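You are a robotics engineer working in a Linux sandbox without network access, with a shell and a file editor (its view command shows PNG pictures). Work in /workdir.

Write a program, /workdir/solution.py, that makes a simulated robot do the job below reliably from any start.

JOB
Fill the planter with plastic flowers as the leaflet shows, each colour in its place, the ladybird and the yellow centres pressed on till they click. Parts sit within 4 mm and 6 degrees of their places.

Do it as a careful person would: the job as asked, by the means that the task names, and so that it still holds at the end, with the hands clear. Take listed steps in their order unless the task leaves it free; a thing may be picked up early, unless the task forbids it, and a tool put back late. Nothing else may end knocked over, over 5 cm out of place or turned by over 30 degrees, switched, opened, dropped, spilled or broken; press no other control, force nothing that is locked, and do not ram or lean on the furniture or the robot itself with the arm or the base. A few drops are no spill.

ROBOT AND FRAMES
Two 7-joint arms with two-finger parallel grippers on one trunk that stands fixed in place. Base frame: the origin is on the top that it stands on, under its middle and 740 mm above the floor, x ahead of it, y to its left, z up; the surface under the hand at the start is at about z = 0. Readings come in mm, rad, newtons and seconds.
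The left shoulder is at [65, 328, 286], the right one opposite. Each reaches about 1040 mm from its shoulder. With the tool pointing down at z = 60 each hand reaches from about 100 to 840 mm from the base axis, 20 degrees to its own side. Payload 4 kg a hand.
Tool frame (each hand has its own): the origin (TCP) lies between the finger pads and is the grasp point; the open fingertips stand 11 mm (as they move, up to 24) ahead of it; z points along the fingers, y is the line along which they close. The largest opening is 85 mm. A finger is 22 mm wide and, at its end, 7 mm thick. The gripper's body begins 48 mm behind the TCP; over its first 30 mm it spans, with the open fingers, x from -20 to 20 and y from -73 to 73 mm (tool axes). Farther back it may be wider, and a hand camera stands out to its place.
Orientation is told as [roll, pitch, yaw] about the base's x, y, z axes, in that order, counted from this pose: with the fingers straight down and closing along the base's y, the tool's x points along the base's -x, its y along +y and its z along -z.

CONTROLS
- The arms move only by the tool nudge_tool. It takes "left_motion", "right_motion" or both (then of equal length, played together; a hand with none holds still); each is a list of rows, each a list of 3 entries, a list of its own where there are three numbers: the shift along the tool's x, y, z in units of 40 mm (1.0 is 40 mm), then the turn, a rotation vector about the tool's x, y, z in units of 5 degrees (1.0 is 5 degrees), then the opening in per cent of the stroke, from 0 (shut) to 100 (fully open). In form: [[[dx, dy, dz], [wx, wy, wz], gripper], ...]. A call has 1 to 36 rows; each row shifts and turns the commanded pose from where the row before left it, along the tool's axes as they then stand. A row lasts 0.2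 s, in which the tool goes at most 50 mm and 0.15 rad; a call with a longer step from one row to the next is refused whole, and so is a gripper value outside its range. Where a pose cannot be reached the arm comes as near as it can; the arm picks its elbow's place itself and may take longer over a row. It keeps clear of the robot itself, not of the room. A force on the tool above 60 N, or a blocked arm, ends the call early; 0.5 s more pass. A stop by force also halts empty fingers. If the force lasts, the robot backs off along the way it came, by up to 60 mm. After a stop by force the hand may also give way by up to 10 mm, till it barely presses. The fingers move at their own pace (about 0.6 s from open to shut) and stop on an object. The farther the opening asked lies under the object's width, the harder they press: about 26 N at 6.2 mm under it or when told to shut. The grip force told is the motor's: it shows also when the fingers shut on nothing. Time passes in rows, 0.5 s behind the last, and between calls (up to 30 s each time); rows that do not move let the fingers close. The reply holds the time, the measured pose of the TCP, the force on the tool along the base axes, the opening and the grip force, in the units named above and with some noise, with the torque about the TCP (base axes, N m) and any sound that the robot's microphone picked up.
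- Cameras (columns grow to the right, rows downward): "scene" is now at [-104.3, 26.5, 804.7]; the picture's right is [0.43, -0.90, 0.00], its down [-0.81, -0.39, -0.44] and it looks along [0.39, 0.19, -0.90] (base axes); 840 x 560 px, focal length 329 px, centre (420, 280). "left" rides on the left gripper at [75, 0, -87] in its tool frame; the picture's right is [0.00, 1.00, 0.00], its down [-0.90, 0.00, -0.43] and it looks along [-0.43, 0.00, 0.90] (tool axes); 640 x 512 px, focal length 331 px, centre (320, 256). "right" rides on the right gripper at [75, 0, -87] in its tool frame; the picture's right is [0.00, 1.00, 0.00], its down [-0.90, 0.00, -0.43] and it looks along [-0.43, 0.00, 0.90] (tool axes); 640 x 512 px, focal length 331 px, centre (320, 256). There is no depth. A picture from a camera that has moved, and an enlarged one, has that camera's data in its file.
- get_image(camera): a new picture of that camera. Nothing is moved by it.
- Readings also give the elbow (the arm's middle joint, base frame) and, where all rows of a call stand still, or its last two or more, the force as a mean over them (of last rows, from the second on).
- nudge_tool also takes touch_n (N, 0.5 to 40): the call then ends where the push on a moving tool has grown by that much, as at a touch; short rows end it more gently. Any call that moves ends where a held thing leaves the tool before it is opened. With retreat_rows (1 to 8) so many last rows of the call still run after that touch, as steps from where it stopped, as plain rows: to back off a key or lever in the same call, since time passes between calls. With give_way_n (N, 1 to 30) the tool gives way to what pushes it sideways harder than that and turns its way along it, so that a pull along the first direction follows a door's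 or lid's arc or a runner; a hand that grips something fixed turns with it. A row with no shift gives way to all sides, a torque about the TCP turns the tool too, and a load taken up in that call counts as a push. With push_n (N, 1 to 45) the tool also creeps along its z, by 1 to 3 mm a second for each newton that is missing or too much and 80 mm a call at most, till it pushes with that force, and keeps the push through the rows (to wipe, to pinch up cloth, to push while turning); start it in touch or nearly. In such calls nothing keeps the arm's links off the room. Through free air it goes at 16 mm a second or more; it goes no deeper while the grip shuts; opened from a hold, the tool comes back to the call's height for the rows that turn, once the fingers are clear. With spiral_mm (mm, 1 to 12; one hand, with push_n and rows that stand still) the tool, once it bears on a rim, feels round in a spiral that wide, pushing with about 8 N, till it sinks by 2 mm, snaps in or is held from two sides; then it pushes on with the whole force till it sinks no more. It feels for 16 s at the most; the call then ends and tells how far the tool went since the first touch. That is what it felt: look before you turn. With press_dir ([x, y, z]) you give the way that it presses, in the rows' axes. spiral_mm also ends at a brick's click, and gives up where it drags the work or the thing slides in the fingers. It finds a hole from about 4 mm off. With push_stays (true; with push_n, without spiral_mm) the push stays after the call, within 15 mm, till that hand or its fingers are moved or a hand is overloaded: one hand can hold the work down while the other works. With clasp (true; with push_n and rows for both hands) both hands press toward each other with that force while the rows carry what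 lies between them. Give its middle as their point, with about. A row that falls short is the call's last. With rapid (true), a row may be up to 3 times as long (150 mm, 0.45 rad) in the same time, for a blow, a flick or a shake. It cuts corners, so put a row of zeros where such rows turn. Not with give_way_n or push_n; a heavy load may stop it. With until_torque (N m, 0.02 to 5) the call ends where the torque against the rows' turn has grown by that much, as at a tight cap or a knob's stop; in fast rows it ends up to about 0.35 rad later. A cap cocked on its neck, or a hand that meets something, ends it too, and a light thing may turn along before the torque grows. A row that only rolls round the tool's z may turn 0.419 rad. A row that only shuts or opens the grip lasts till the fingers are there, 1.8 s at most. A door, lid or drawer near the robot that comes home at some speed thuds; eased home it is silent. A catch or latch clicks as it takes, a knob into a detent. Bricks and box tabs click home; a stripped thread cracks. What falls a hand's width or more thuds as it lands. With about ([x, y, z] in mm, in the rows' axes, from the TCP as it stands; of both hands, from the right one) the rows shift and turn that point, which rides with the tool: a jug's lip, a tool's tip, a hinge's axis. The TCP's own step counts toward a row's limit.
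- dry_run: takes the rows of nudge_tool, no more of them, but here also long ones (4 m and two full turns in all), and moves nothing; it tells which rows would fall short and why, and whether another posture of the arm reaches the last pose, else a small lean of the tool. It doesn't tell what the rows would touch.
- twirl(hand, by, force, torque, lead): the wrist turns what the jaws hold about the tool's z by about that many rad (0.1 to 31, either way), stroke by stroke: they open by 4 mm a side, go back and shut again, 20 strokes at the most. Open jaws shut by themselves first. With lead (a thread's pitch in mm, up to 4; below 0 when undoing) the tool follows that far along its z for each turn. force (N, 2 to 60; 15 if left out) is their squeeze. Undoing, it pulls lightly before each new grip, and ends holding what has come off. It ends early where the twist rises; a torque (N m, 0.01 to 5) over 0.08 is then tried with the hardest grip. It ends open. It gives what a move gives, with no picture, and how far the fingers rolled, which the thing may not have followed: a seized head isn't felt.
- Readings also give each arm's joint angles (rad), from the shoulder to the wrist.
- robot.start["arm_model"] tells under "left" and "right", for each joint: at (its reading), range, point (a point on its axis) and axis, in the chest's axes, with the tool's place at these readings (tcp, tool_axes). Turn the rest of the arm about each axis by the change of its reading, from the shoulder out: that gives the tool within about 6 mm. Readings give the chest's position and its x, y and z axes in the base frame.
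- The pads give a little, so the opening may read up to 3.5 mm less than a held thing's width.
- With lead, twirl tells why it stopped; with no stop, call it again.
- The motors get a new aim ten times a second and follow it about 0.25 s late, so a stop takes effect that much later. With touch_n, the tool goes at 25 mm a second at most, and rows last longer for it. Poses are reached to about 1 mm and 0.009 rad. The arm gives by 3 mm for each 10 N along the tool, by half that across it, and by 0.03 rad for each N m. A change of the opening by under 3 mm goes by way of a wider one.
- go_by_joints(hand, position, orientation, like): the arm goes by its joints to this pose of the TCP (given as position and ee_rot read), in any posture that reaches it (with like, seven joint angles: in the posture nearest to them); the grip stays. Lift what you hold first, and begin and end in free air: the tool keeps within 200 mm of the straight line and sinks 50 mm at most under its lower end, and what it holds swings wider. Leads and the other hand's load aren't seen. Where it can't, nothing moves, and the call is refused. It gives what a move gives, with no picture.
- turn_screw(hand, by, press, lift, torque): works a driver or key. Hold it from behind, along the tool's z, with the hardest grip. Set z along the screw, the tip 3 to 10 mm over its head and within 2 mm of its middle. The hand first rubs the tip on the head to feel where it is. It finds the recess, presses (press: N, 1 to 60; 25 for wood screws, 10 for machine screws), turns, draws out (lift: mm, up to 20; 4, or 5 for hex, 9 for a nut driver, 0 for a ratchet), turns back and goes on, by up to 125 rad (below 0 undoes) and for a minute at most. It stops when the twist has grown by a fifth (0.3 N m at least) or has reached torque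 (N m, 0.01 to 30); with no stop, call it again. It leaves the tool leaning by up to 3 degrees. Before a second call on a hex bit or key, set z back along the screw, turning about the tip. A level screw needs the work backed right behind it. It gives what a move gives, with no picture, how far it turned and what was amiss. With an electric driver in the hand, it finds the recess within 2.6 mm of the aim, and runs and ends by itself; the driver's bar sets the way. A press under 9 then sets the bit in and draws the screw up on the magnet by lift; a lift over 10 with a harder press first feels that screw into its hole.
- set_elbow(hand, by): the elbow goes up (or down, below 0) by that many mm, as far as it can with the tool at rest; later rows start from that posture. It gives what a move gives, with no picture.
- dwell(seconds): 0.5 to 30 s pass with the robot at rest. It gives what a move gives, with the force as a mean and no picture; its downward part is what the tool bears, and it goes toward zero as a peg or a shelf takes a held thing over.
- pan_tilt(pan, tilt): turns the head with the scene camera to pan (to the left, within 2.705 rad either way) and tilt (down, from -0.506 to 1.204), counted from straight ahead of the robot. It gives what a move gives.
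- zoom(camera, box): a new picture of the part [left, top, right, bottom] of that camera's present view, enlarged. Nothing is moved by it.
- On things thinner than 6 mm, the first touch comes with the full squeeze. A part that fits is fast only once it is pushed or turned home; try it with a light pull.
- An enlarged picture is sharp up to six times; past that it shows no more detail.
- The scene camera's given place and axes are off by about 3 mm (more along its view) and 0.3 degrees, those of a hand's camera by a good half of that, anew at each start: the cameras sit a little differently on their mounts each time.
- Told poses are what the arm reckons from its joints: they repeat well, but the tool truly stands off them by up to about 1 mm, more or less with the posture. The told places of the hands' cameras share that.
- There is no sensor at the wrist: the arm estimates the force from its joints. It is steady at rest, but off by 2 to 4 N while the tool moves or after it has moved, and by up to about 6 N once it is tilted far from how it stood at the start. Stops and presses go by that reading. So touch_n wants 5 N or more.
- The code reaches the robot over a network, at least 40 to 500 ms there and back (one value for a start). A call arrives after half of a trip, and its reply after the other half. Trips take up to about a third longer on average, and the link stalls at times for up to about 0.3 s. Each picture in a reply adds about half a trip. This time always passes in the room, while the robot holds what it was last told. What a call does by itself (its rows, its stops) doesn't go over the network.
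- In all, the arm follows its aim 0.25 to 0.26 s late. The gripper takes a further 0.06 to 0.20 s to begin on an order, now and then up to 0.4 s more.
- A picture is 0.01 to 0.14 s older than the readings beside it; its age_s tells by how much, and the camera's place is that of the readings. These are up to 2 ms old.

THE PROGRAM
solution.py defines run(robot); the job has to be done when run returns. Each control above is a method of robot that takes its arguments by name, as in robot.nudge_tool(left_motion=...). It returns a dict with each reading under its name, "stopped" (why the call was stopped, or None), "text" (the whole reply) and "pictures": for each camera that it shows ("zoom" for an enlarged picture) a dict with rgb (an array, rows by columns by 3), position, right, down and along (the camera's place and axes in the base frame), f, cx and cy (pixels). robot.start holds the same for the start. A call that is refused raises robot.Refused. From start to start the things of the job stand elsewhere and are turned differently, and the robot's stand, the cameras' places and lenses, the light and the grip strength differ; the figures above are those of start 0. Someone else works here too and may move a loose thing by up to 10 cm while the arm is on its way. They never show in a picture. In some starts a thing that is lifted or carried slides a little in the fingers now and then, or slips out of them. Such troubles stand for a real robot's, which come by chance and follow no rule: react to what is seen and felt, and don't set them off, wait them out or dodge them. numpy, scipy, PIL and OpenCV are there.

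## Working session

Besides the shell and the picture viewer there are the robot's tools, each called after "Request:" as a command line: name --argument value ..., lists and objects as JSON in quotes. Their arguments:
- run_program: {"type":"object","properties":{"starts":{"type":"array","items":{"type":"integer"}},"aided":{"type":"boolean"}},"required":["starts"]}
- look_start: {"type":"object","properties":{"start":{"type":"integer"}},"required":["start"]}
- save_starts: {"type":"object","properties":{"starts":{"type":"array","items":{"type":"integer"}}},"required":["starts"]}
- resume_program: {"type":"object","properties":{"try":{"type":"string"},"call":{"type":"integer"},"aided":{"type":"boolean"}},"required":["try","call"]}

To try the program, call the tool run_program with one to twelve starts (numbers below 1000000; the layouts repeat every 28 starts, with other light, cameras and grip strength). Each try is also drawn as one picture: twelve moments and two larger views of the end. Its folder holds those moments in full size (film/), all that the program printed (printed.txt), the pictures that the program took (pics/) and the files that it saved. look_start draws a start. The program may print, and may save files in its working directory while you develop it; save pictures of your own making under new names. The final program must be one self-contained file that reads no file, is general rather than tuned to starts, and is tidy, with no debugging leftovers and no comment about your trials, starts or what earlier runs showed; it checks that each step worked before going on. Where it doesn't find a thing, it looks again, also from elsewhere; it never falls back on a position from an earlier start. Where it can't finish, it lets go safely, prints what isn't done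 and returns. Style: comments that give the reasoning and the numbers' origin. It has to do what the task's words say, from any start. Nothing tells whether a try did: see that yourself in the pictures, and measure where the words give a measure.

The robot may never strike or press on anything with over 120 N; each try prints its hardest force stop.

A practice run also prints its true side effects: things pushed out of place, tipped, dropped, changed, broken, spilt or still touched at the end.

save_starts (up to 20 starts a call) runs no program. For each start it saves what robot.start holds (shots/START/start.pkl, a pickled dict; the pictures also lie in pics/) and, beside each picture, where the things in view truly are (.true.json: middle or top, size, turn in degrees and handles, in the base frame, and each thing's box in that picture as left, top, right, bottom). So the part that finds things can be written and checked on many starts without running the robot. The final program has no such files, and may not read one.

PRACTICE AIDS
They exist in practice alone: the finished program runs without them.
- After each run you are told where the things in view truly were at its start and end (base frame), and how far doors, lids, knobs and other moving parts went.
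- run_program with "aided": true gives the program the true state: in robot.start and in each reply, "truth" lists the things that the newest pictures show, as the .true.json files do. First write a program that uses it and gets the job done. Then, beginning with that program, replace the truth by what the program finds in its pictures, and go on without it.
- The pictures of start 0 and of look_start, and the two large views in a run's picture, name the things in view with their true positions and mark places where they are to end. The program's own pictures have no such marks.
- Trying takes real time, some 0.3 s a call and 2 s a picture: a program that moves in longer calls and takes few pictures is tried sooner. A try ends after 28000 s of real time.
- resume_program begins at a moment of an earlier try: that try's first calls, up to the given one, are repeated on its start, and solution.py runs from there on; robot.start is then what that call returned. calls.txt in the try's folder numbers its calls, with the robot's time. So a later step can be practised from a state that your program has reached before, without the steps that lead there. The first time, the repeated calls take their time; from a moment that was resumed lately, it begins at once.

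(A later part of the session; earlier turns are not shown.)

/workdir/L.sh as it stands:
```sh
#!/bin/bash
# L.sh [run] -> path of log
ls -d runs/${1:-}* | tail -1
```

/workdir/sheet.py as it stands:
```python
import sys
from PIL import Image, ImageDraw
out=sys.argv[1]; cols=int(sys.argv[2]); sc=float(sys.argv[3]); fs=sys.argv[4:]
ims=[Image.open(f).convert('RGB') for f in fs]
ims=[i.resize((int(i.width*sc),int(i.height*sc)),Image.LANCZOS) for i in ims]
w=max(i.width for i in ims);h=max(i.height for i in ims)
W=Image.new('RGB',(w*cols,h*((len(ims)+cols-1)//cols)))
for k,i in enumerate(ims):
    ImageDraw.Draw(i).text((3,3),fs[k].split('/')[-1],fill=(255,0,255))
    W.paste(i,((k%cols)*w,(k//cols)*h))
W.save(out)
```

View /workdir/pics/a.png

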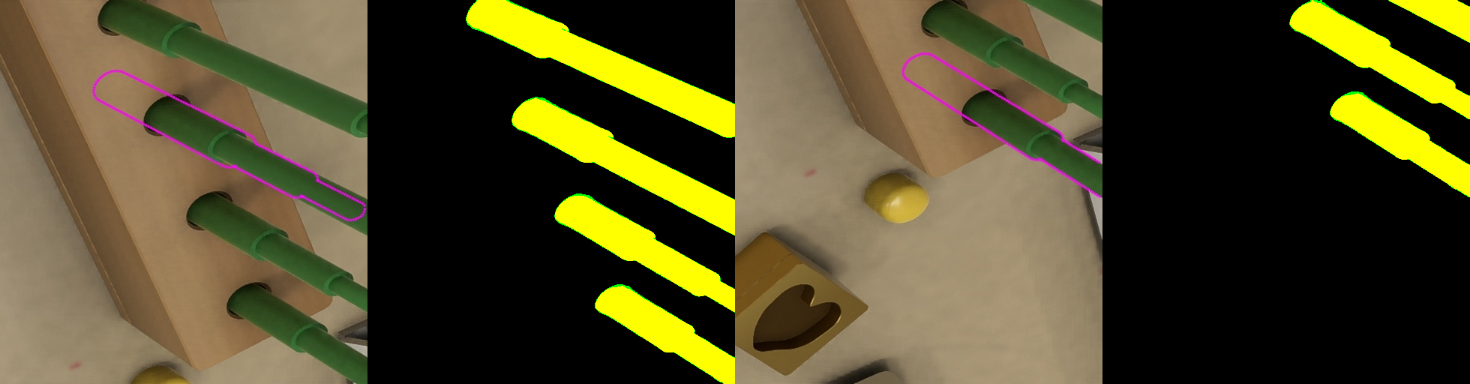

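```bash
cd /workdir && for s in 35 42; do grep -v '^  \. \|fallen\|lookout\|^   [a-z]* [a-z]* ' runs/034_start$s/log.txt | awk '/^corner/,/===== red lady/' | grep 'planter\|calib' | cut -c1-100; echo; done | head -40;  grep -v '^  \. \|fallen\|lookout' runs/034_start35/log.txt | grep -B7 'no longer where' | grep 'stem' | cut -c1-110; grep 'scan .* stem' runs/034_start35/log.txt | head -12 | cut -c1-110; grep -h -B2 'not to be seen' runs/034_start{34,41}/log.txt | grep '^#' | cut -c1-110
```

```text
planter [238.65  34.66   0.  ] yaw 170.7 tilt 0.0 leaflet [ 557.58 -199.43    0.  ] yaw 0.3 tilt 0.0
#27 planter  [247.97  30.07   0.  ] yaw 170.9 tilt 0.0 share 1.00
#28 planter  [249.59  29.88   0.  ] yaw 170.9 tilt 0.0 share 0.95
#29 planter  [247.11  29.14   0.  ] yaw 171.0 tilt 0.0 share 0.50
#30 planter  [246.26  23.79   0.  ] yaw 171.0 tilt 0.0 share 0.52
#31 planter  [241.49  35.26   0.  ] yaw 170.5 tilt 0.0 share 1.00
PRINT Getting ready: the planter has been moved. [1]
planter [245.93  30.09   0.  ] yaw 171.2 tilt 0.0 leaflet [ 557.58 -199.43    0.  ] yaw 0.3 tilt 0.0
#32 planter  [245.01  32.16   0.  ] yaw 170.7 tilt 0.0 share 1.00
#33 planter  [243.93  31.34   0.  ] yaw 170.7 tilt 0.0 share 1.00
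#34 planter  [246.77  28.09   0.  ] yaw 170.9 tilt 0.0 share 0.48
#35 planter  [246.48  23.89   0.  ] yaw 172.6 tilt 0.0 share 0.59
#36 planter  [241.68  35.81   0.  ] yaw 170.6 tilt 0.0 share 0.99
PRINT Getting ready: the planter has been moved. [2]
planter [238.63  34.55   0.  ] yaw 170.7 tilt 0.0 leaflet [ 557.58 -199.43    0.  ] yaw 0.3 tilt 0.0
#37 planter  [234.9   31.76   0.  ] yaw 171.0 tilt 0.0 share 0.89
#38 planter  [246.6   29.68   0.  ] yaw 170.9 tilt 0.0 share 1.00
#39 planter  [249.48  29.62   0.  ] yaw 171.1 tilt 0.0 share 1.00
#40 planter  [246.74  29.     0.  ] yaw 171.6 tilt 0.0 share 0.93
#41 planter  [246.74  29.     0.  ] yaw 171.6 tilt 0.0 share 0.93
#42 planter  [246.64  30.37   0.  ] yaw 170.9 tilt 0.0 share 1.00
calibrated left [-0.9665, 0.3324, -1.0499, -0.0003, -0.0008, -0.0001, 0.5025, -0.0987, 0.0018, 0.000
#43 planter  [244.71  31.29   0.  ] yaw 170.7 tilt 0.0 share 1.00
#44 planter  [243.69  31.6    0.  ] yaw 170.6 tilt 0.0 share 1.00
#45 planter  [247.42  24.99   0.  ] yaw 172.6 tilt 0.0 share 0.59
#46 planter  [246.94  22.71   0.  ] yaw 170.8 tilt 0.0 share 0.63
#47 planter  [241.46  35.47   0.  ] yaw 170.6 tilt 0.0 share 1.00
PRINT Getting ready: the planter has been moved. [3]
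planter [247.05  30.38   0.  ] yaw 170.9 tilt 0.0 leaflet [ 557.58 -199.43    0.  ] yaw 0.3 tilt 0.0
#48 planter  [248.1   32.56   0.  ] yaw 170.8 tilt 0.0 share 1.00
#49 planter  [248.44  32.33   0.  ] yaw 170.8 tilt 0.0 share 1.00
#50 planter  [245.58  27.36   0.  ] yaw 170.7 tilt 0.0 share 1.00
#51 planter  [245.58  27.23   0.  ] yaw 170.8 tilt 0.0 share 1.00
calibrated right [1.5334, 0.6793, 0.8436, -0.0023, 0.0014, 0.0004, -0.0039, -3.1191, 0.0003, -0.0002

planter [224.97 185.32   0.  ] yaw 174.7 tilt 0.0 leaflet [ 552.57 -148.74    0.  ] yaw 0.7 tilt 0.0
#19 planter  [229.04 181.12   0.  ] yaw 174.1 tilt 0.0 share 1.00
#20 planter  [229.34 179.64   0.  ] yaw 174.1 tilt 0.0 share 1.00
#21 planter  [227.03 179.26   0.  ] yaw 174.1 tilt 0.0 share 0.57
#22 planter  [227.03 179.26   0.  ] yaw 174.1 tilt 0.0 share 0.57
#74 placed short stem [304.2   10.37  11.96] yaw 170.7 tilt 0.0 share 0.77
===== green short stem of flower 4 1 cpu 58 real 362
#75 sight short stem [ 434.58 -307.3     5.84] yaw 0.0 tilt 0.0 share 0.00
#76 scan tall stem [ 432.17 -352.94    5.99] yaw 0.0 tilt 0.0 share 1.00
PRINT The green short stem of flower 4: it is no longer where it was seen. [5]
#97 placed tall stem [363.1    0.31  11.9 ] yaw 170.6 tilt 0.0 share 0.83
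===== green tall stem of flower 3 1 cpu 96 real 550
#98 sight tall stem [ 440.48 -215.26    5.98] yaw 0.0 tilt 0.0 share 0.00
PRINT The green tall stem of flower 3: it is no longer where it was seen. [6]
#104 hold tall stem [244.72  19.95  46.1 ] yaw 110.4 tilt 0.0 share 0.98
#105 placed tall stem [244.72  19.89  11.93] yaw 170.5 tilt 0.0 share 1.00
===== green tall stem of flower 5 1 cpu 101 real 584
#106 sight tall stem [ 437.51 -261.33    5.85] yaw 0.0 tilt 0.0 share 0.00
PRINT The green tall stem of flower 5: it is no longer where it was seen. [7]
#1 scan tall stem [ 421.21 -345.29    5.86] yaw 0.0 tilt 0.0 share 1.00
#2 scan tall stem [ 426.96 -254.44    5.91] yaw 0.0 tilt 0.0 share 1.00
#3 scan short stem [ 433.1  -163.66    5.94] yaw 0.0 tilt 0.0 share 1.00
#4 scan tall stem [ 429.88 -208.91    5.93] yaw 0.0 tilt 0.0 share 1.00
#5 scan short stem [ 424.02 -299.93    5.91] yaw 0.0 tilt 0.0 share 1.00
#6 scan short stem [ 458.7  -271.38    5.86] yaw 0.0 tilt 0.0 share 0.70
#62 scan short stem [ 431.45 -354.24    5.85] yaw 0.0 tilt 0.0 share 0.92
#63 scan tall stem [ 440.48 -215.26    5.98] yaw 0.0 tilt 0.0 share 0.87
#64 scan short stem [ 434.58 -307.3     5.84] yaw 0.0 tilt 0.0 share 0.75
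#65 scan tall stem [ 437.51 -261.33    5.85] yaw 0.0 tilt 0.0 share 0.75
#66 scan short stem [ 421.5 -394.5    6. ] yaw 0.0 tilt 0.0 share 0.00
#67 scan short stem [445.39 -23.01   6.  ] yaw 0.0 tilt 0.0 share 0.19
#226 placed leaf collar [395.09   6.1   70.01] yaw -20.8 tilt 0.0 share 0.22
#229 placed leaf collar [398.35  18.87  69.97] yaw -24.8 tilt 0.0 share 0.30
#217 placed leaf collar [351.39 -93.15  70.01] yaw -28.9 tilt 0.0 share 0.25
```

```bash
cd /workdir && wc -l src/* && cat S.sh P.sh build.sh
```

```text
   114 src/a_kit.py
   143 src/b_parts.py
   256 src/c_vision.py
   281 src/d_find.py
   264 src/e_arm.py
   143 src/f_table.py
   153 src/g_pilot.py
   322 src/h_scout.py
   235 src/i_plan.py
   404 src/j_job.py
    55 src/z_debug.py
  2370 total
#!/bin/bash
# S.sh [NNN] -> event summary of all tries of the newest (or given) run
N=${1:-$(ls runs | tail -1 | cut -c1-3)}
for d in runs/${N}_*; do echo "== $d $(grep 'real time' $d/log.txt | cut -c1-14)"; grep 'PRINT\|DROPPED\|CORRECT\|SET DOWN\|DRAG\|REFUSED' $d/log.txt | uniq -c | cut -c6-130 | sed 's/PRINT The //' | head -${2:-24}; done; date
#!/bin/bash
# P.sh run cols scale n1 n2 ... -> pics/a.png of those dbg pictures
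R=$(./L.sh $1); C=$2; S=$3; shift 3; F=""; for n in "$@"; do F="$F $R/dbg_$(printf %03d $n).jpg"; done; python3 sheet.py pics/a.png $C $S $F
#!/bin/bash
# ./build.sh -> solution.py with logging; ./build.sh final -> clean
cd /workdir
if [ "$1" = final ]; then cat src/[a-y]_*.py | grep -v '#DBG' > solution.py; else cat src/[a-z]_*.py $1 > solution.py; fi
python3 -m py_compile solution.py
```

```bash
cd /workdir && cat src/h_scout.py
```

```text
# ---------------------------------------------------------------- looking about

KIT_SPREAD = 750.0  # a kit is laid out within about 600 mm, and a part may be moved by 100


class Scout:
    """Keeps what is known of the table up to date."""

    def __init__(self, robot, pilot):
        self.robot, self.pilot, self.table = robot, pilot, pilot.table
        self.scene = Camera(robot, "scene")
        self.ahead = 0.7 * robot.start["head pan, tilt"][0]  # the head begins facing the work
        self.doubted = []  # places where a part seemed to be, but was not when seen from close by
        self.lost = {}  # for each sort and colour of which a part went astray, where that was
        self.searches = 0

    def look(self, camera, points=None, margin=0.0):
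        view = camera.whole() if points is None else camera.enlarged(points, margin)
        view.balance(self.table.bare)
        return view

    def glance(self, pan, tilt):
        self.robot.pan_tilt(pan=pan, tilt=tilt)
        return self.look(self.scene)

    def overviews(self):
        """Pictures of the scene camera in several directions, with the arms out of the way."""
        for arm in self.pilot.arms:
            self.pilot.park(arm)
        for pan, tilt in [(0, 1.1), (0.5, 1.0), (-0.5, 1.0), (0, 0.8)]:
            yield self.glance(self.ahead + pan, tilt)

    def vantages(self, last_seen=None):
        """Cameras and their pictures for a search. After the scene camera, the hands look down
        from all over the table, first where the thing was last seen or most has been hidden."""
        table = self.table
        for whole in self.overviews():
            yield self.scene, whole
        places = table.places(15)
        likely = 1.1 - pick(table.bare_mask(whole), whole.project(places))
        kit = 300 * heading(self.ahead)
        if table.leaflet is not None:  # the kit is laid out in front of its leaflet
            x, y, _ = carry(inverse(table.leaflet), places).T
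            likely *= (x < -40) | (np.abs(y - LEAFLET_MIDDLE) > 215)
            kit = carry(table.leaflet, [-320, LEAFLET_MIDDLE, 0])
        areas = [(kit, 450)] + [(last_seen, 200)] * (last_seen is not None)
        likely *= sum(np.exp(-np.sum((places - middle) ** 2, axis=1) / spread ** 2) / spread ** 2
                      for middle, spread in areas)
        # Each search looks from other angles than the one before.
        aside, twist = [(0.0, 0.0), (0.17, 2.0), (-0.17, -2.0)][self.searches % 3]
        self.searches += 1
        lookouts = [(arm, arm.from_polar(azimuth + aside, radius, 340.0, twist, 0.0))
                    for arm in self.pilot.arms for azimuth in np.arange(-2.0, 2.1, 0.5)
                    for radius in (260.0, 420.0, 580.0)]
        lookouts = [(arm, tool, np.hypot(*(places - tool[:3, 3])[:, :2].T) < 170)
                    for arm, tool in lookouts
                    if tool[1, 3] * arm.shoulder[1] > 0 and norm(tool[:2, 3]) > 200]
        for _ in range(14):
            arm, tool, covered = lookouts.pop(np.argmax([likely[c].sum() for _, _, c in lookouts]))
            log('lookout', arm.name, tool[:3, 3])  #DBG
            try:
                self.pilot.travel(arm, tool, descend=False)
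            except Setback:
                continue
            likely[covered] *= 0.25
            arm.set_opening(STROKE)
            yield arm, self.look(arm)

    def clear_view(self):
        """Gets the arms out of the way, having seen where the table ends at the walls."""
        self.pilot.draw_in()
        views = [self.glance(self.ahead, 1.1), self.glance(-1.1, 0.85)]
        self.table.find_edges(views)
        for view in views:
            self.table.carve(view)
        log('corner', self.table.low, self.table.high)  #DBG
        self.pilot.park_both()

    def survey(self):
        """Finds the planter, the leaflet and the loose parts."""
        table, planter = self.table, None
        for camera, whole in self.vantages():
            table.carve(whole)
            for guess in planter_guesses(whole):
                if planter is None and table.holds(guess[:3, 3]):
                    close = self.look(camera, carry(guess, PLANTER[0]), 40)
                    planter = planter_by_holes(close, guess)
            # The leaflet is sought where something small and blue is printed or lies.
            prints = [whole.on_level(pixels.mean(axis=0), DOT_HEIGHT)
                      for pixels in blobs(planter_blue(whole), 40)]
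            prints = [place for place in prints if table.holds(place)]
            while prints and table.leaflet is None:
                place = min(prints, key=lambda p: norm(p - 620 * heading(self.ahead)))
                prints = [other for other in prints if norm(other - place) > 70]
                reading = read_leaflet(self.look(camera, place, 150))
                if reading:
                    table.leaflet, table.seats = reading[0], seats_in_order(reading[1])
            if planter is not None and table.leaflet is not None:
                table.planter = planter
                return self.scan(camera, whole)
        raise Setback("the planter or its leaflet is nowhere to be seen")

    def missing(self, kind, colour):
        """Whether more seats wait for such a part than parts are known."""
        wanted = [seat for seat in self.table.seats if not seat.filled]
        count = Counter((seat.kind, seat.colour) for seat in wanted)
        count.subtract((part.kind, part.colour) for part in self.table.parts)
        return count[kind, colour] > 0

    def believable(self, place):
        return (self.table.holds(place) and norm(place - self.table.planter[:3, 3]) < KIT_SPREAD
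                and sum(norm((other - place)[:2]) < 15 for other in self.doubted) < 2)

    def hide_known(self, view, but=()):
        """Blanks out the parts that are accounted for."""
        for pieces, pose in self.table.bodies(but):
            if pieces is not RACK and pieces is not PLANTER:
                view.hidden = view.hidden | view.cover(pieces, pose, 4)
        return view

    def scan(self, camera, whole):
        """Adds the missing parts that this picture shows, and maps what else is in it."""
        table, hidden = self.table, whole.hidden
        whole.hidden = hidden | whole.cover(LEAFLET, table.leaflet)
        if any(self.missing(kind, "green") for kind in STEMS):
            self.scan_for_stems(camera, self.hide_known(whole))
        for sort in dict.fromkeys((seat.kind, seat.colour) for seat in table.seats):
            if self.missing(*sort) and sort in self.lost:
                self.scan_for_lost(camera, self.hide_known(whole), *sort)
            if self.missing(*sort) and sort[0] not in STEMS:
                self.scan_for_upright(camera, self.hide_known(whole), *sort)
        whole.hidden = hidden
        table.carve(whole)

    def scan_for_stems(self, camera, whole):
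        for place in filter(self.believable, standing_stems(whole)):
            close = self.look(camera, [place + UP * 30, place + UP * TALL.height], 22)
            kind, pose, trust = spot_stem(close, place)
            log_fit('scan', close, kind, pose, trust)  #DBG
            # Seen along its length, a stem that lies on the table looks much like one that stands.
            astray = self.table.rack is not None and not self.table.floor(place)
            if trust > kind.trust + 0.2 * astray and close.frames(kind.pieces[1:], pose):
                self.table.enter(Part(kind, "green", pose))

    def scan_for_upright(self, camera, whole, kind, colour):
        table = self.table
        for place in self.patches(whole, colour, 0.6 * min(kind.radius, 15), 2 * kind.radius + 20):
            if not table.floor(place) and all(norm(p.middle() - place) > 15 for p in table.parts):
                close = self.look(camera, place, kind.radius + 20)
                pose, trust = spot(close, kind, colour, upright(place * [1, 1, 0]), 12)
                log_fit('scan ' + colour, close, kind, pose, trust)  #DBG
                if trust > kind.trust and close.frames(kind.pieces, pose):
                    table.enter(Part(kind, colour, pose, fallen=(kind, colour) in self.lost))

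    def scan_for_lost(self, camera, whole, kind, colour):
        places = self.patches(whole, kind.tint(colour), 20 if colour == "white" else 4,
                              2.6 * kind.size + 20)
        for place in sorted(places, key=lambda p: norm(p - self.lost[kind, colour]))[:4]:
            close = self.hide_known(self.look(camera, place, 1.6 * kind.size + 15))
            pose, trust = spot_fallen([close], kind, colour, place, self.table.floor)
            log_fit('scan lost', close, kind, pose, trust)  #DBG
            if trust > kind.trust and close.frames(kind.pieces, pose):
                return self.table.enter(Part(kind, colour, pose, fallen=True))

    def patches(self, view, colour, narrowest, longest):
        """The middles of patches of a colour and size on the table or on the kit."""
        mask = cv2.morphologyEx(view.colour(colour), cv2.MORPH_OPEN, disc(1))
        for pixels in blobs(cv2.morphologyEx(mask, cv2.MORPH_CLOSE, disc(1)), 8):
            points = view.on_level(pixels, PLANTER_TOP + 7.0)
            if not self.table.floor(points.mean(axis=0)):
                points = view.on_level(pixels, 7.0)
            middle, sides, _ = cv2.minAreaRect(points[:, :2].astype(np.float32))
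            place = np.array([*middle, points[0, 2]])
            if min(sides) > narrowest and max(sides) < longest and self.believable(place):
                yield place

    def known(self, seat):
        parts = [part for part in self.table.parts
                 if part.kind is seat.kind and part.colour == seat.colour]
        return min(parts, default=None, key=lambda part: apart(part.pose, self.table.planter)
                   + 1000 * (len(part.failed) - part.fallen))

    def find(self, seat):
        """A part for the seat. One that has gone astray is sought first, since it may lie in
        the way of what is still to be built."""
        sort = seat.kind, seat.colour
        vantages = self.vantages(self.lost.get(sort))
        while not self.known(seat) or (sort in self.lost and self.missing(*sort)):
            vantage = next(vantages, None)
            if vantage is None:
                self.doubted.clear()
                break
            self.scan(*vantage)
        if not self.known(seat):
            self.lost.setdefault(sort, self.table.planter[:3, 3])
            raise Setback("it is nowhere to be seen")
        return self.known(seat)

    def lose(self, part):
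        self.lost[part.kind, part.colour] = part.middle()

    def forget(self, arm, part):
        """The part is not where it was thought to be: looks round for it from where the hand is."""
        self.table.parts.remove(part)
        self.doubted.append(part.middle())
        self.lose(part)
        self.scan(arm, self.look(arm))
        raise Setback("it is no longer where it was seen")

    def sight(self, arm, part, span):
        """Measures an upright part again from where the hand is."""
        view = self.look(arm, carry(part.pose, part.kind.corners), span + 6)
        pose, trust = spot(view, part.kind, part.colour, part.pose, span)
        log_fit('sight', view, part.kind, pose, trust)  #DBG
        if trust < part.kind.trust:
            self.forget(arm, part)
        part.pose = pose
        return view

    def examine(self, arm, part):
        """Finds out how a fallen part lies, by looking at it from two sides."""
        kind, views = part.kind, []
        yaw = bearing(part.middle() - arm.shoulder) + math.pi
        if apart(part.pose, self.table.planter) < 200:  # across the row, the stems hide least
            across = heading(yaw_of(self.table.planter) + math.pi / 2)
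        else:
            across = heading(yaw + math.pi / 2)
        for side in (-1, 1):
            self.pilot.hover(arm, part.middle() + 45 * heading(yaw) + side * 70 * across, yaw,
                             100 + kind.size)
            views.append(self.hide_known(self.look(arm, part.middle(), kind.size + 40), [part]))
        areas = [view.colour(kind.tint(part.colour)).mean() for view in views]
        views = [view for view, area in zip(views, areas) if area >= 0.3 * max(areas)]  # not hidden
        pose, trust = spot_fallen(views, kind, part.colour, part.middle(), self.table.floor)
        for view in views: log_fit('examine', view, kind, pose, trust)  #DBG
        if trust < part.kind.trust:
            self.forget(arm, part)
        part.pose = pose

    def match_planter(self, view):
        """Updates the planter's pose if the view shows it. A part of its outline fits in many
        places, so it counts as moved only if it fits clearly better elsewhere."""
        table, hidden = self.table, view.hidden

        def fitted(guess):
            for seat in table.seats:
                if seat.filled:
                    view.hidden = view.hidden | view.cover(seat.kind.pieces, guess @ seat.place, 4)
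            # A camera that is 3 mm off along its view sees so large a thing 2 mm too wide.
            result = fit([view], PLANTER_FACE, guess, [3, 3, 0, 0, 0, 0.05], reach=9.0,
                         spacing=3.0, slack=1.8)
            log_fit('planter', view, PLANTER_FACE, *result)  #DBG
            view.hidden = hidden
            return result

        pose, share = fitted(table.planter)
        if share < 0.93:
            moved = fitted(locate(view, planter_blue(view), PLANTER_FACE, table.planter, 115,
                                  np.arange(-12, 13) * 0.05, grain=6.0)[0])
            if moved[1] > share + 0.07:
                pose, share = moved
        if share > TRUST:
            table.planter = pose
        return share > TRUST

    def track_planter(self, arm):
        """Follows the planter: it is light, and someone may have moved it."""
        view = self.look(arm)
        if arm.part:
            view.hide(arm.part.kind.pieces, view.tool @ arm.grip)
        if not self.match_planter(view):
            found = any(self.match_planter(whole) for whole in self.overviews())
            raise Setback("the planter " + ("has been moved" if found else "is out of sight"))
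        self.table.carve(view)

    def calibrate(self, arm, retry):
        """Finds how the hand camera sits on its mount. The planter's holes are viewed from
        two heights and from opposite sides; only the true mount makes all views agree."""
        table = self.table
        ground = table.heights(margins=[20])[20]
        options = []
        for hole, yaw in itertools.product(HOLES, np.arange(0, math.pi, 0.26)):
            x, y, _ = carry(table.planter, hole)
            tools = [pose_of([x, y, z], tool_axes(yaw_of(table.planter) + yaw + side))
                     for z, side in [(210, 0), (110, 0), (110, math.pi), (210, math.pi)]]
            if all(arm.reaches(tool) and intrusion(ground, carry(tool, hand_points(STROKE))) < -15
                   for tool in tools):
                options.append((abs(hole[0]) / 100 + abs(math.cos(yaw)), tools))
        if not options:
            return  # too far away to work on the planter; it can still fetch things
        sightings = []
        options.sort(key=lambda option: option[0])
        for tool in options[3 * retry % len(options)][1]:
            self.pilot.travel(arm, tool)
            self.track_planter(arm)
            holes = [hole for hole in HOLES if apart(table.planter @ upright(hole), tool) < 135]
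            if len(holes) < 2:
                raise Setback("the planter has been moved")
            view = self.look(arm, carry(table.planter, holes), 20)
            for hole in holes:
                place = spot_dark(view, HOLE, carry(table.planter, hole), 9)
                if place is not None:
                    sightings.append((view, hole, view.project(place), view.scale(place)))

        def misfit(guess):
            planter = table.planter @ upright([*guess[6:8], 0], guess[8])
            tilt = turn([*guess[9:], 0])  # the tool truly leans a little from what the joints tell
            gaps = [guess * [0.05, 0.05, 0.05, 30, 30, 30, 0, 0, 0, 10, 10]]  # 2 mm, 0.2, 0.6 deg
            for view, hole, pixel, scale in sightings:
                view.remount(guess[:6])
                tcp = view.tool[:3, 3]
                gaps.append((view.project(tcp + (carry(planter, hole) - tcp) @ tilt) - pixel) / scale)
            return np.concatenate(gaps)

        result = least_squares(misfit, np.zeros(11), loss="soft_l1", f_scale=0.3)
        log('calibrated', arm.name, result.x.round(4).tolist(), len(sightings), result.fun.std())  #DBG
        if len({id(sighting[0]) for sighting in sightings}) < 4 or result.fun.std() > 0.35 + 0.1 * retry:
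            raise Setback("the views of the planter do not agree")
        arm.mount, arm.calibrated = result.x[:6], True
        table.planter = table.planter @ upright([*result.x[6:8], 0], result.x[8])
```

```bash
cd /workdir && cat src/j_job.py
```

```text
# ---------------------------------------------------------------- the job

PRESSES = (10, 14, 19, 25)  # N; the gentlest that snaps a cap on leaves it least strained
# A part that catches stands 7 mm high or more; the grip's height is known to about 3 mm.
HEIGHT_SLACK = 4.5
TURN_SLACK = math.radians(3.5)  # the job allows 6 degrees, and the pictures are good to one
PECKS = np.vstack([np.zeros(3), lathe([(0.9, 0)], sides=6)[[0, 3, 1, 4, 2, 5]],
                   lathe([(1.6, 0)], sides=8)])  # a lead-in takes a part from about 0.7 mm off
ATTEMPTS = 24


class Job:
    def __init__(self, robot):
        self.arms = [Arm(robot, "left"), Arm(robot, "right")]
        self.table = Table(self.arms)
        self.pilot = Pilot(self.arms, self.table)
        self.scout = Scout(robot, self.pilot)
        self.setbacks = Setback, robot.Refused
        self.bound_for = self.first_grip = self.first_fit = self.first_width = None

    def planner(self, seat, part):
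        return Planner(self.arms, self.table, seat, part)

    # ------------------------------------------------------------ picking up

    def approach(self, seat, part):
        """Looks at the part and at what is round it from above."""
        hold, _ = self.planner(seat, part).best_hold(part)
        if hold is None:
            arm = min(self.arms, key=lambda a: norm(a.shoulder - part.middle())
                      + 300 * sum(other.arm is a for other in part.failed))
            hold = Hold(arm, upright(part.middle(), bearing(part.middle() - arm.shoulder)), STROKE)
        arm, yaw = hold.arm, yaw_of(hold.tool) + math.pi
        part.failed.append(hold)  # until it has worked
        if part.fallen:
            self.scout.examine(arm, part)
        self.pilot.hover(arm, carry(part.pose, part.kind.handles[0].mean(axis=0)), yaw)
        part.failed.pop()
        if is_upright(part.pose):
            self.scout.sight(arm, part, 14)
        self.scout.scan(arm, self.scout.look(arm))

    def shove(self, seat, part):
        """Slides a part out of a tight place with the shut fingers."""
        arm, tool, shift, on_top = self.planner(seat, part).best_shove(part)
        log('DRAG', arm.name, np.degrees(arm.polar(tool)[3:]).round(), shift, on_top)  #DBG
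        arm.set_opening(0)
        self.pilot.travel(arm, shifted(tool, UP * 25))
        arm.slide(shifted(tool, UP * -4 * on_top), 1.5, touch_n=TOUCH)
        if on_top:
            arm.slide(shifted(arm.aim, shift), 4.0, push_n=TOUCH, press_dir=(-tool[2, :3]).tolist())
        else:
            arm.slide(shifted(arm.aim, shift), 4.0, touch_n=TOUCH)
        part.pose, part.fallen, part.failed = shifted(part.pose, shift), True, []
        arm.aim = pose_of(arm.pose[:3, 3], tool[:3, :3])
        arm.move(shifted(arm.aim, UP * 40), 10.0)

    def grasp(self, seat, part):
        """Closes the fingers on the part where it is. Returns the arm."""
        kind = part.kind
        hold, cost = self.planner(seat, part).best_hold(part)
        if cost > HOPELESS:
            if not seat.filled:
                self.shove(seat, part)
            raise Setback("the fingers could not get at it")
        arm, tool, width = hold
        log('choose', hold.arm.name, np.degrees(hold.arm.polar(hold.tool)[3:]).round(), 'cost %.1f' % cost)  #DBG
        part.failed.append(hold)
        grip = inverse(tool) @ part.pose
        fingers = carry(tool, hand_points(round(width + GAP)))[:, 2].min()
        hover = UP * (carry(part.pose, kind.corners)[:, 2].max() - fingers + 18)
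        arm.set_opening(width + GAP)
        self.pilot.travel(arm, shifted(tool, hover))
        if is_upright(part.pose) and not seat.filled:
            self.scout.sight(arm, part, 8)
            tool = part.pose @ inverse(grip)
            arm.move(shifted(tool, hover))
        if not arm.slide(tool, 5.0, touch_n=TOUCH) and arm.pose[2, 3] > tool[2, 3] + 2:
            raise Setback("the fingers met something")
        arm.set_opening(0)
        if abs(arm.width + 1 - width) > 4.5:
            arm.set_opening(width + GAP)
            part.fallen = True
            raise Setback("the fingers did not get hold of it")
        part.failed.pop()
        if part in self.table.parts:
            self.table.parts.remove(part)
        arm.part, arm.grip, self.bound_for = part, inverse(arm.pose) @ part.pose, seat
        arm.grip[1, 3] = grip[1, 3]  # the closing fingers centre it
        log('grip', arm.grip[:3, 3], arm.width)  #DBG
        self.first_grip, self.first_fit, self.first_width = arm.grip, arm.grip, arm.width
        if kind not in STEMS:
            # The closing fingers may turn it, but they do not lift or tip it.
            self.first_fit, _ = self.fit_in_hand(arm)
            spin = yaw_of(inverse(arm.grip) @ self.first_fit) if is_upright(part.pose) else 0.0
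            arm.grip = self.first_grip = arm.grip @ upright([0, 0, 0], spin)
            arm.grip[1, 3] = self.first_fit[1, 3]
        return arm

    def fit_in_hand(self, arm):
        """The held part's pose in the tool's frame, as the hand camera shows it."""
        kind, colour = arm.part.kind, arm.part.colour
        view = self.scout.look(arm, carry(arm.pose @ self.first_grip, kind.corners), 10)
        guess = view.tool @ self.first_grip
        closing, axis = view.tool[:3, 1], guess[:3, 2]
        axes = np.column_stack([np.cross(closing, axis), closing, axis])
        doubt = [0.3, 0.5, 4, 0.01, 0.06, 0] if kind in STEMS else [1, 0.5, 2, 0.01, 0.03, 0.15]
        held_at = np.clip(carry(inverse(self.first_grip), UP * 15)[2], 0, kind.height)
        fits = []
        for spin in (0, 0.25, -0.25, 0.5, -0.5) if kind.folds > 1 else [0]:
            fits.append(refine([view], kind, colour, guess @ upright([0, 0, 0], spin), doubt,
                               reach=6.0, axes=axes, pivot=UP * held_at))
            if fits[-1][1] > 0.9:
                break
        pose, share = max(fits, key=lambda result: result[1])
        if kind is LADYBIRD:
            pose, _ = face_ladybird(view, pose)
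        log_fit('hold', view, kind, pose, share)  #DBG
        return inverse(view.tool) @ pose, share

    def check_hold(self, arm):
        """Follows the part if it slides in the fingers; returns how far it has since the last
        check. Only the change from the first picture counts, so errors of the model cancel."""
        if arm.has_dropped():
            raise Setback("it slipped out of the fingers")
        kind = arm.part.kind
        seen, share = self.fit_in_hand(arm)
        if share < kind.trust or abs(arm.width - self.first_width) > 3.5:
            arm.part.fallen = True
            raise Setback("it is no longer between the pads")
        before, arm.grip = arm.grip, seen @ inverse(self.first_fit) @ self.first_grip
        slid = np.linalg.norm(carry(arm.grip, kind.corners) - carry(before, kind.corners), axis=1)
        change = inverse(self.first_grip) @ arm.grip
        log('   in hand', pp(change), 'slid %.1f share %.2f' % (slid.max(), share), arm.width)  #DBG
        # A turn about its own axis leaves it held as well as before.
        if kind not in STEMS and norm(change[:3, 3]) + 20 * tilt_of(change) > 6:
            arm.part.fallen = True
            raise Setback("it has slid too far in the fingers")
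        return slid.max()

    # ------------------------------------------------------------ setting down

    def release(self, arm):
        part, arm.part = arm.part, None
        part.pose = arm.pose @ arm.grip
        arm.set_opening(arm.width + GAP)
        return part

    def unload(self, arm):
        """Sets down what the hand holds, or looks for it if it has slipped out."""
        seat = self.bound_for
        if arm.part and arm.stopped:
            arm.rest(3)  # lets emptied fingers close
        if arm.has_dropped():
            part = self.release(arm)
            log('DROPPED', pp(part.pose))  #DBG
            if apart(part.pose, self.table.planter @ seat.place) < 4:
                seat.filled = True  # most likely, and it is inspected next
                return
            self.scout.lose(part)
            self.pilot.hover(arm, part.middle() * [1, 1, 0], yaw_of(arm.pose) + math.pi, 300)
            self.scout.scan(arm, self.scout.look(arm))
        elif arm.part:
            tool, rest = self.planner(seat, arm.part).best_rest(arm)
            log('SET DOWN', pp(rest), np.degrees(arm.polar(tool)[3:]).round())  #DBG
            self.pilot.travel(arm, shifted(tool, UP * 20))
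            arm.slide(shifted(tool, UP * -0.5), 2.5, touch_n=TOUCH)
            part = self.release(arm)
            part.fallen |= not is_upright(part.pose)
            part.pose = rest
            self.table.enter(part)
            arm.move(shifted(arm.aim, UP * 60), 10.0)

    # ------------------------------------------------------------ fitting

    def sight_seat(self, arm, seat):
        """Where the hole, the peg or the stem's tip is, seen past the part in the hand."""
        planter = self.table.planter
        entry = carry(planter @ seat.place, UP * seat.depth)
        view = self.scout.look(arm, entry, 20)
        view.hide(seat.kind.pieces, view.tool @ arm.grip)
        if seat.kind in STEMS:
            place = spot_dark(view, HOLE, carry(planter, HOLES[seat.hole]), 9)
            log_fit('hole', view, HOLE, upright(entry if place is None else place), place is not None)  #DBG
        elif seat.kind is LADYBIRD:
            place = spot_dark(view, PEG, carry(planter, PEG_AT), 9)
            log_fit('peg', view, PEG, upright(entry if place is None else place), place is not None)  #DBG
        else:
            # A stem leans by up to a degree in its hole, so only its top tells where to aim.
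            stem = seat.stem
            above = stem.height - (6 if seat.kind is CENTRE else 26)
            pose, _ = locate(view, view.colour("greenish"), stem.pieces,
                             upright(entry - UP * stem.height), 9, grain=0.8, above=above)
            pose, share = refine([view], stem, "green", pose, [2, 2, 0, 0, 0, 0], reach=1.5,
                                 above=max(above, stem.height - 12), spacing=0.4)
            log_fit('tip', view, stem, pose, share)  #DBG
            place = pose[:3, 3] if share > TRUST else None
        if place is None:
            raise Setback("its seat cannot be made out")
        return np.array([*place[:2], entry[2] - seat.depth])

    def seated_tool(self, arm, seat, yaw):
        """The tool's pose with the part that it holds in its seat."""
        return self.table.planter @ seat.place @ upright([0, 0, 0], yaw) @ inverse(arm.grip)

    def put(self, arm, seat):
        """Carries the part to its seat, aims it by sight and pushes it home. Returns False,
        still holding it, if it cannot be seated as it is held."""
        for _ in range(4):
            planner, planter = self.planner(seat, arm.part), self.table.planter
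            cost, yaw = planner.at_seat(arm, arm.grip, arm.width)
            if cost == np.inf:
                return False
            tool = planner.viewpoint(arm, self.seated_tool(arm, seat, yaw))
            above = shifted(tool, UP * max(OVER_FLOWERS - seat.kind.bottom(tool @ arm.grip), 0))
            seat.failed.append(Hold(arm, tool, arm.width))
            if not self.pilot.route(arm, above, self.table.heights()):
                continue
            self.pilot.travel(arm, above)
            slid = self.check_hold(arm)
            self.scout.track_planter(arm)
            moved = np.abs(carry(planter, HOLES) - carry(self.table.planter, HOLES)).max()
            if slid < 4 and moved < 10:
                break
            seat.failed.pop()
        else:
            return False
        arm.move(tool)
        offset = self.sight_seat(arm, seat) - (self.table.planter @ seat.place)[:3, 3]
        for _ in range(3):
            home = shifted(self.seated_tool(arm, seat, yaw), offset)
            if apart(home, arm.pose) > 10:  # across first, then down between the flowers
                arm.move(shifted(home, UP * (arm.aim[2, 3] - home[2, 3])))
            arm.settle(shifted(home, UP * (seat.depth + 6)), arm.grip[:3, 3])
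            if self.check_hold(arm) < 1.0:
                break
        self.push_home(arm, seat, home)
        seat.failed.pop()
        return True

    def push_home(self, arm, seat, home):
        """Lowers the tool to this pose, feeling for the way in, and lets go there."""
        def short():
            return arm.pose[2, 3] - home[2, 3]

        def lower():
            arm.slide(shifted(arm.aim, UP * (home[2, 3] - 1 - arm.aim[2, 3])), 2.5, touch_n=TOUCH)
            log('lowered: short %.1f' % short(), arm.sounds, 'touch' * bool(arm.stopped), (arm.pose[:3, :3].T @ ((arm.pose - home)[:3, 3] * [1, 1, 0])).round(1)[:2])  #DBG
            return short() < HEIGHT_SLACK or snapped() or arm.has_dropped()

        def press(force, **options):
            arm.rest(4, push_n=force, press_dir=(-arm.pose[2, :3]).tolist(), **options)
            arm.aim = pose_of(arm.pose[:3, 3], arm.aim[:3, :3])
            log('pressed', force, options, 'short %.1f' % short(), arm.sounds)  #DBG

        def snapped():
            return arm.sounds.rfind("snap") > arm.sounds.rfind("pop")

        arm.sounds = "snap" * seat.home
        # Friction holds a part that lands on a lead-in or on a stem's shoulder, and a loose stem
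        # follows any rubbing on it. So the part is lifted off and tried a little to one side.
        for aside in PECKS:
            if lower():
                break
            arm.aim = pose_of(arm.pose[:3, 3], arm.aim[:3, :3])
            arm.slide(shifted(home, aside + UP * (short() + 4)), 2.0)
        else:
            press(8, spiral_mm=4)
            if not lower():
                arm.move(shifted(arm.aim, UP * (seat.depth + 25 - short())), 5.0)
                seat.filled = seat.home = False
                raise Setback("it would not go in")
        for force in PRESSES if seat.kind in SNAPS else ():
            if not snapped() and not arm.has_dropped():
                press(force)
        self.release(arm)
        seat.filled, seat.home = True, seat.kind not in SNAPS or snapped()
        arm.move(shifted(arm.aim, UP * {COLLAR: 20, TALL: 70, SHORT: 70}.get(seat.kind, 45)), 10.0)

    def inspect(self, arm, seat):
        """Measures the seated part from where the hand is, and returns it."""
        table = self.table
        kind, goal = seat.kind, table.planter @ seat.place
        view = self.scout.look(arm, carry(goal, kind.corners), 14)
        if kind in (COLLAR, HEAD):
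            view.hide([lathe([(4.5, kind.height), (4.5, seat.depth)])], goal)
        for other in table.seats:
            if other.filled and other.place[2, 3] >= seat.place[2, 3] + kind.height:
                view.hidden |= view.cover(other.kind.pieces, table.planter @ other.place, 2)
        pose, trust = spot(view, kind, seat.colour, goal, 9)
        log_fit('placed', view, kind, pose, trust)  #DBG
        log('   off', pp(inverse(goal) @ pose), 'trust %.2f' % trust)  #DBG
        if trust < kind.trust:
            seat.unseen += 1
            if seat.unseen % 3 == 0:  # it has been sought from both sides
                later = table.seats[table.seats.index(seat) + 1:]
                if any(other.filled and other.hole == seat.hole for other in later):
                    seat.attempts = ATTEMPTS  # it cannot have left, so it is only hidden
                else:
                    seat.filled = seat.home = False
                    self.scout.lose(Part(kind, seat.colour, goal))
            raise Setback("it is not to be seen in its seat")
        twist = wrap(yaw_of(pose) - yaw_of(goal), 2 * math.pi / kind.folds) if kind.folds else 0.0
        seat.unseen, seat.checked = 0, seat.home and abs(twist) < TURN_SLACK
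        return Part(kind, seat.colour, pose)

    def correct(self, seat, part):
        """Grips the part again in its seat, turns it true and pushes it home."""
        log('CORRECT', seat)  #DBG
        arm = self.grasp(seat, part)
        tools = [self.seated_tool(arm, seat, yaw) for yaw in seat.kind.alike()]
        tool = min(tools, key=lambda pose: norm(pose[:3, :3] - arm.pose[:3, :3]))
        if seat.kind.folds:
            arm.slide(shifted(tool, (arm.pose @ arm.grip - tool @ arm.grip)[:3, 3]))
        self.push_home(arm, seat, shifted(arm.aim, UP * (tool[2, 3] - arm.aim[2, 3])))
        return arm

    # ------------------------------------------------------------ the whole job

    def attempt(self, seat):
        """One go at the seat, from whatever state the last one left."""
        for arm in self.arms:
            self.unload(arm)
        if seat.filled:
            top = carry(self.table.planter @ seat.place, UP * seat.kind.height)
            arm = min(self.arms, key=lambda a: (not a.calibrated,
                                                norm(a.shoulder - top) + 250 * a.parked))
            yaw = yaw_of(self.table.planter) + math.pi * (seat.looks + 0.5)
            seat.looks += 1
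            self.pilot.hover(arm, top, yaw, 120, aside=70 * (seat.kind is COLLAR))
            self.scout.track_planter(arm)
        else:
            part = self.scout.find(seat)
            self.approach(seat, part)
            arm = self.grasp(seat, part)
            arm.move(shifted(arm.aim, UP * (55 if part.kind in STEMS else 30)), 12.0)
            if not ((is_upright(part.pose) or part.kind in STEMS) and self.put(arm, seat)):
                return  # the next attempt sets it down where it can be gripped better
        part = self.inspect(arm, seat)
        if not seat.checked:
            self.inspect(self.correct(seat, part), seat)

    def prepare(self):
        """Finds the kit and calibrates the hand cameras. Returns whether the work can begin."""
        for retry in range(4):
            try:
                if not any(arm.parked for arm in self.arms):
                    self.scout.clear_view()
                self.scout.survey()
                log_table(self)  #DBG
                for arm in self.arms:
                    if not arm.calibrated:
                        self.scout.calibrate(arm, retry)
                break
            except self.setbacks as setback:
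                print(f"Getting ready: {setback}.")
                self.arms.reverse()  # one arm's trouble must not hold up the other
        return self.table.planter is not None and any(arm.calibrated for arm in self.arms)

    def work_through(self):
        """Always works on the first seat that is not known to be right. It stops at one that
        stays empty, since the later steps build on the earlier ones."""
        while True:
            seat = next((seat for seat in self.table.seats
                         if not seat.checked and (seat.attempts < ATTEMPTS or not seat.home)), None)
            if seat is None or seat.attempts >= ATTEMPTS:
                return
            seat.attempts += 1
            log('=====', seat, seat.attempts, 'cpu %.0f real %.0f' % (time.process_time(), time.time() - T0))  #DBG
            try:
                self.attempt(seat)
            except self.setbacks as setback:
                print(f"The {seat}: {setback}.")

    def doubt_turns(self):
        """Collars and heads sit loose on their stems, so a knock may have turned them."""
        for seat in self.table.seats:
            if seat.kind.folds:
                seat.checked = False

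    def finish(self):
        """Sets down anything still held, takes the hands clear and tells what is left."""
        for arm, _ in itertools.product(self.arms, range(3)):
            try:
                self.unload(arm)
                self.pilot.park(arm)
            except self.setbacks as setback:
                print(f"Clearing the {arm.name} hand: {setback}.")
        left = [str(seat) for seat in self.table.seats if not seat.checked]
        if left or not self.table.seats:
            print("Not done:", ", ".join(left) or "the whole kit")
        else:
            print("The planter is finished.")
        log_end(self)  #DBG


def run(robot):
    job = Job(robot)
    if job.prepare():
        job.work_through()
        if all(seat.home for seat in job.table.seats):
            job.doubt_turns()
            job.work_through()
    job.finish()
```

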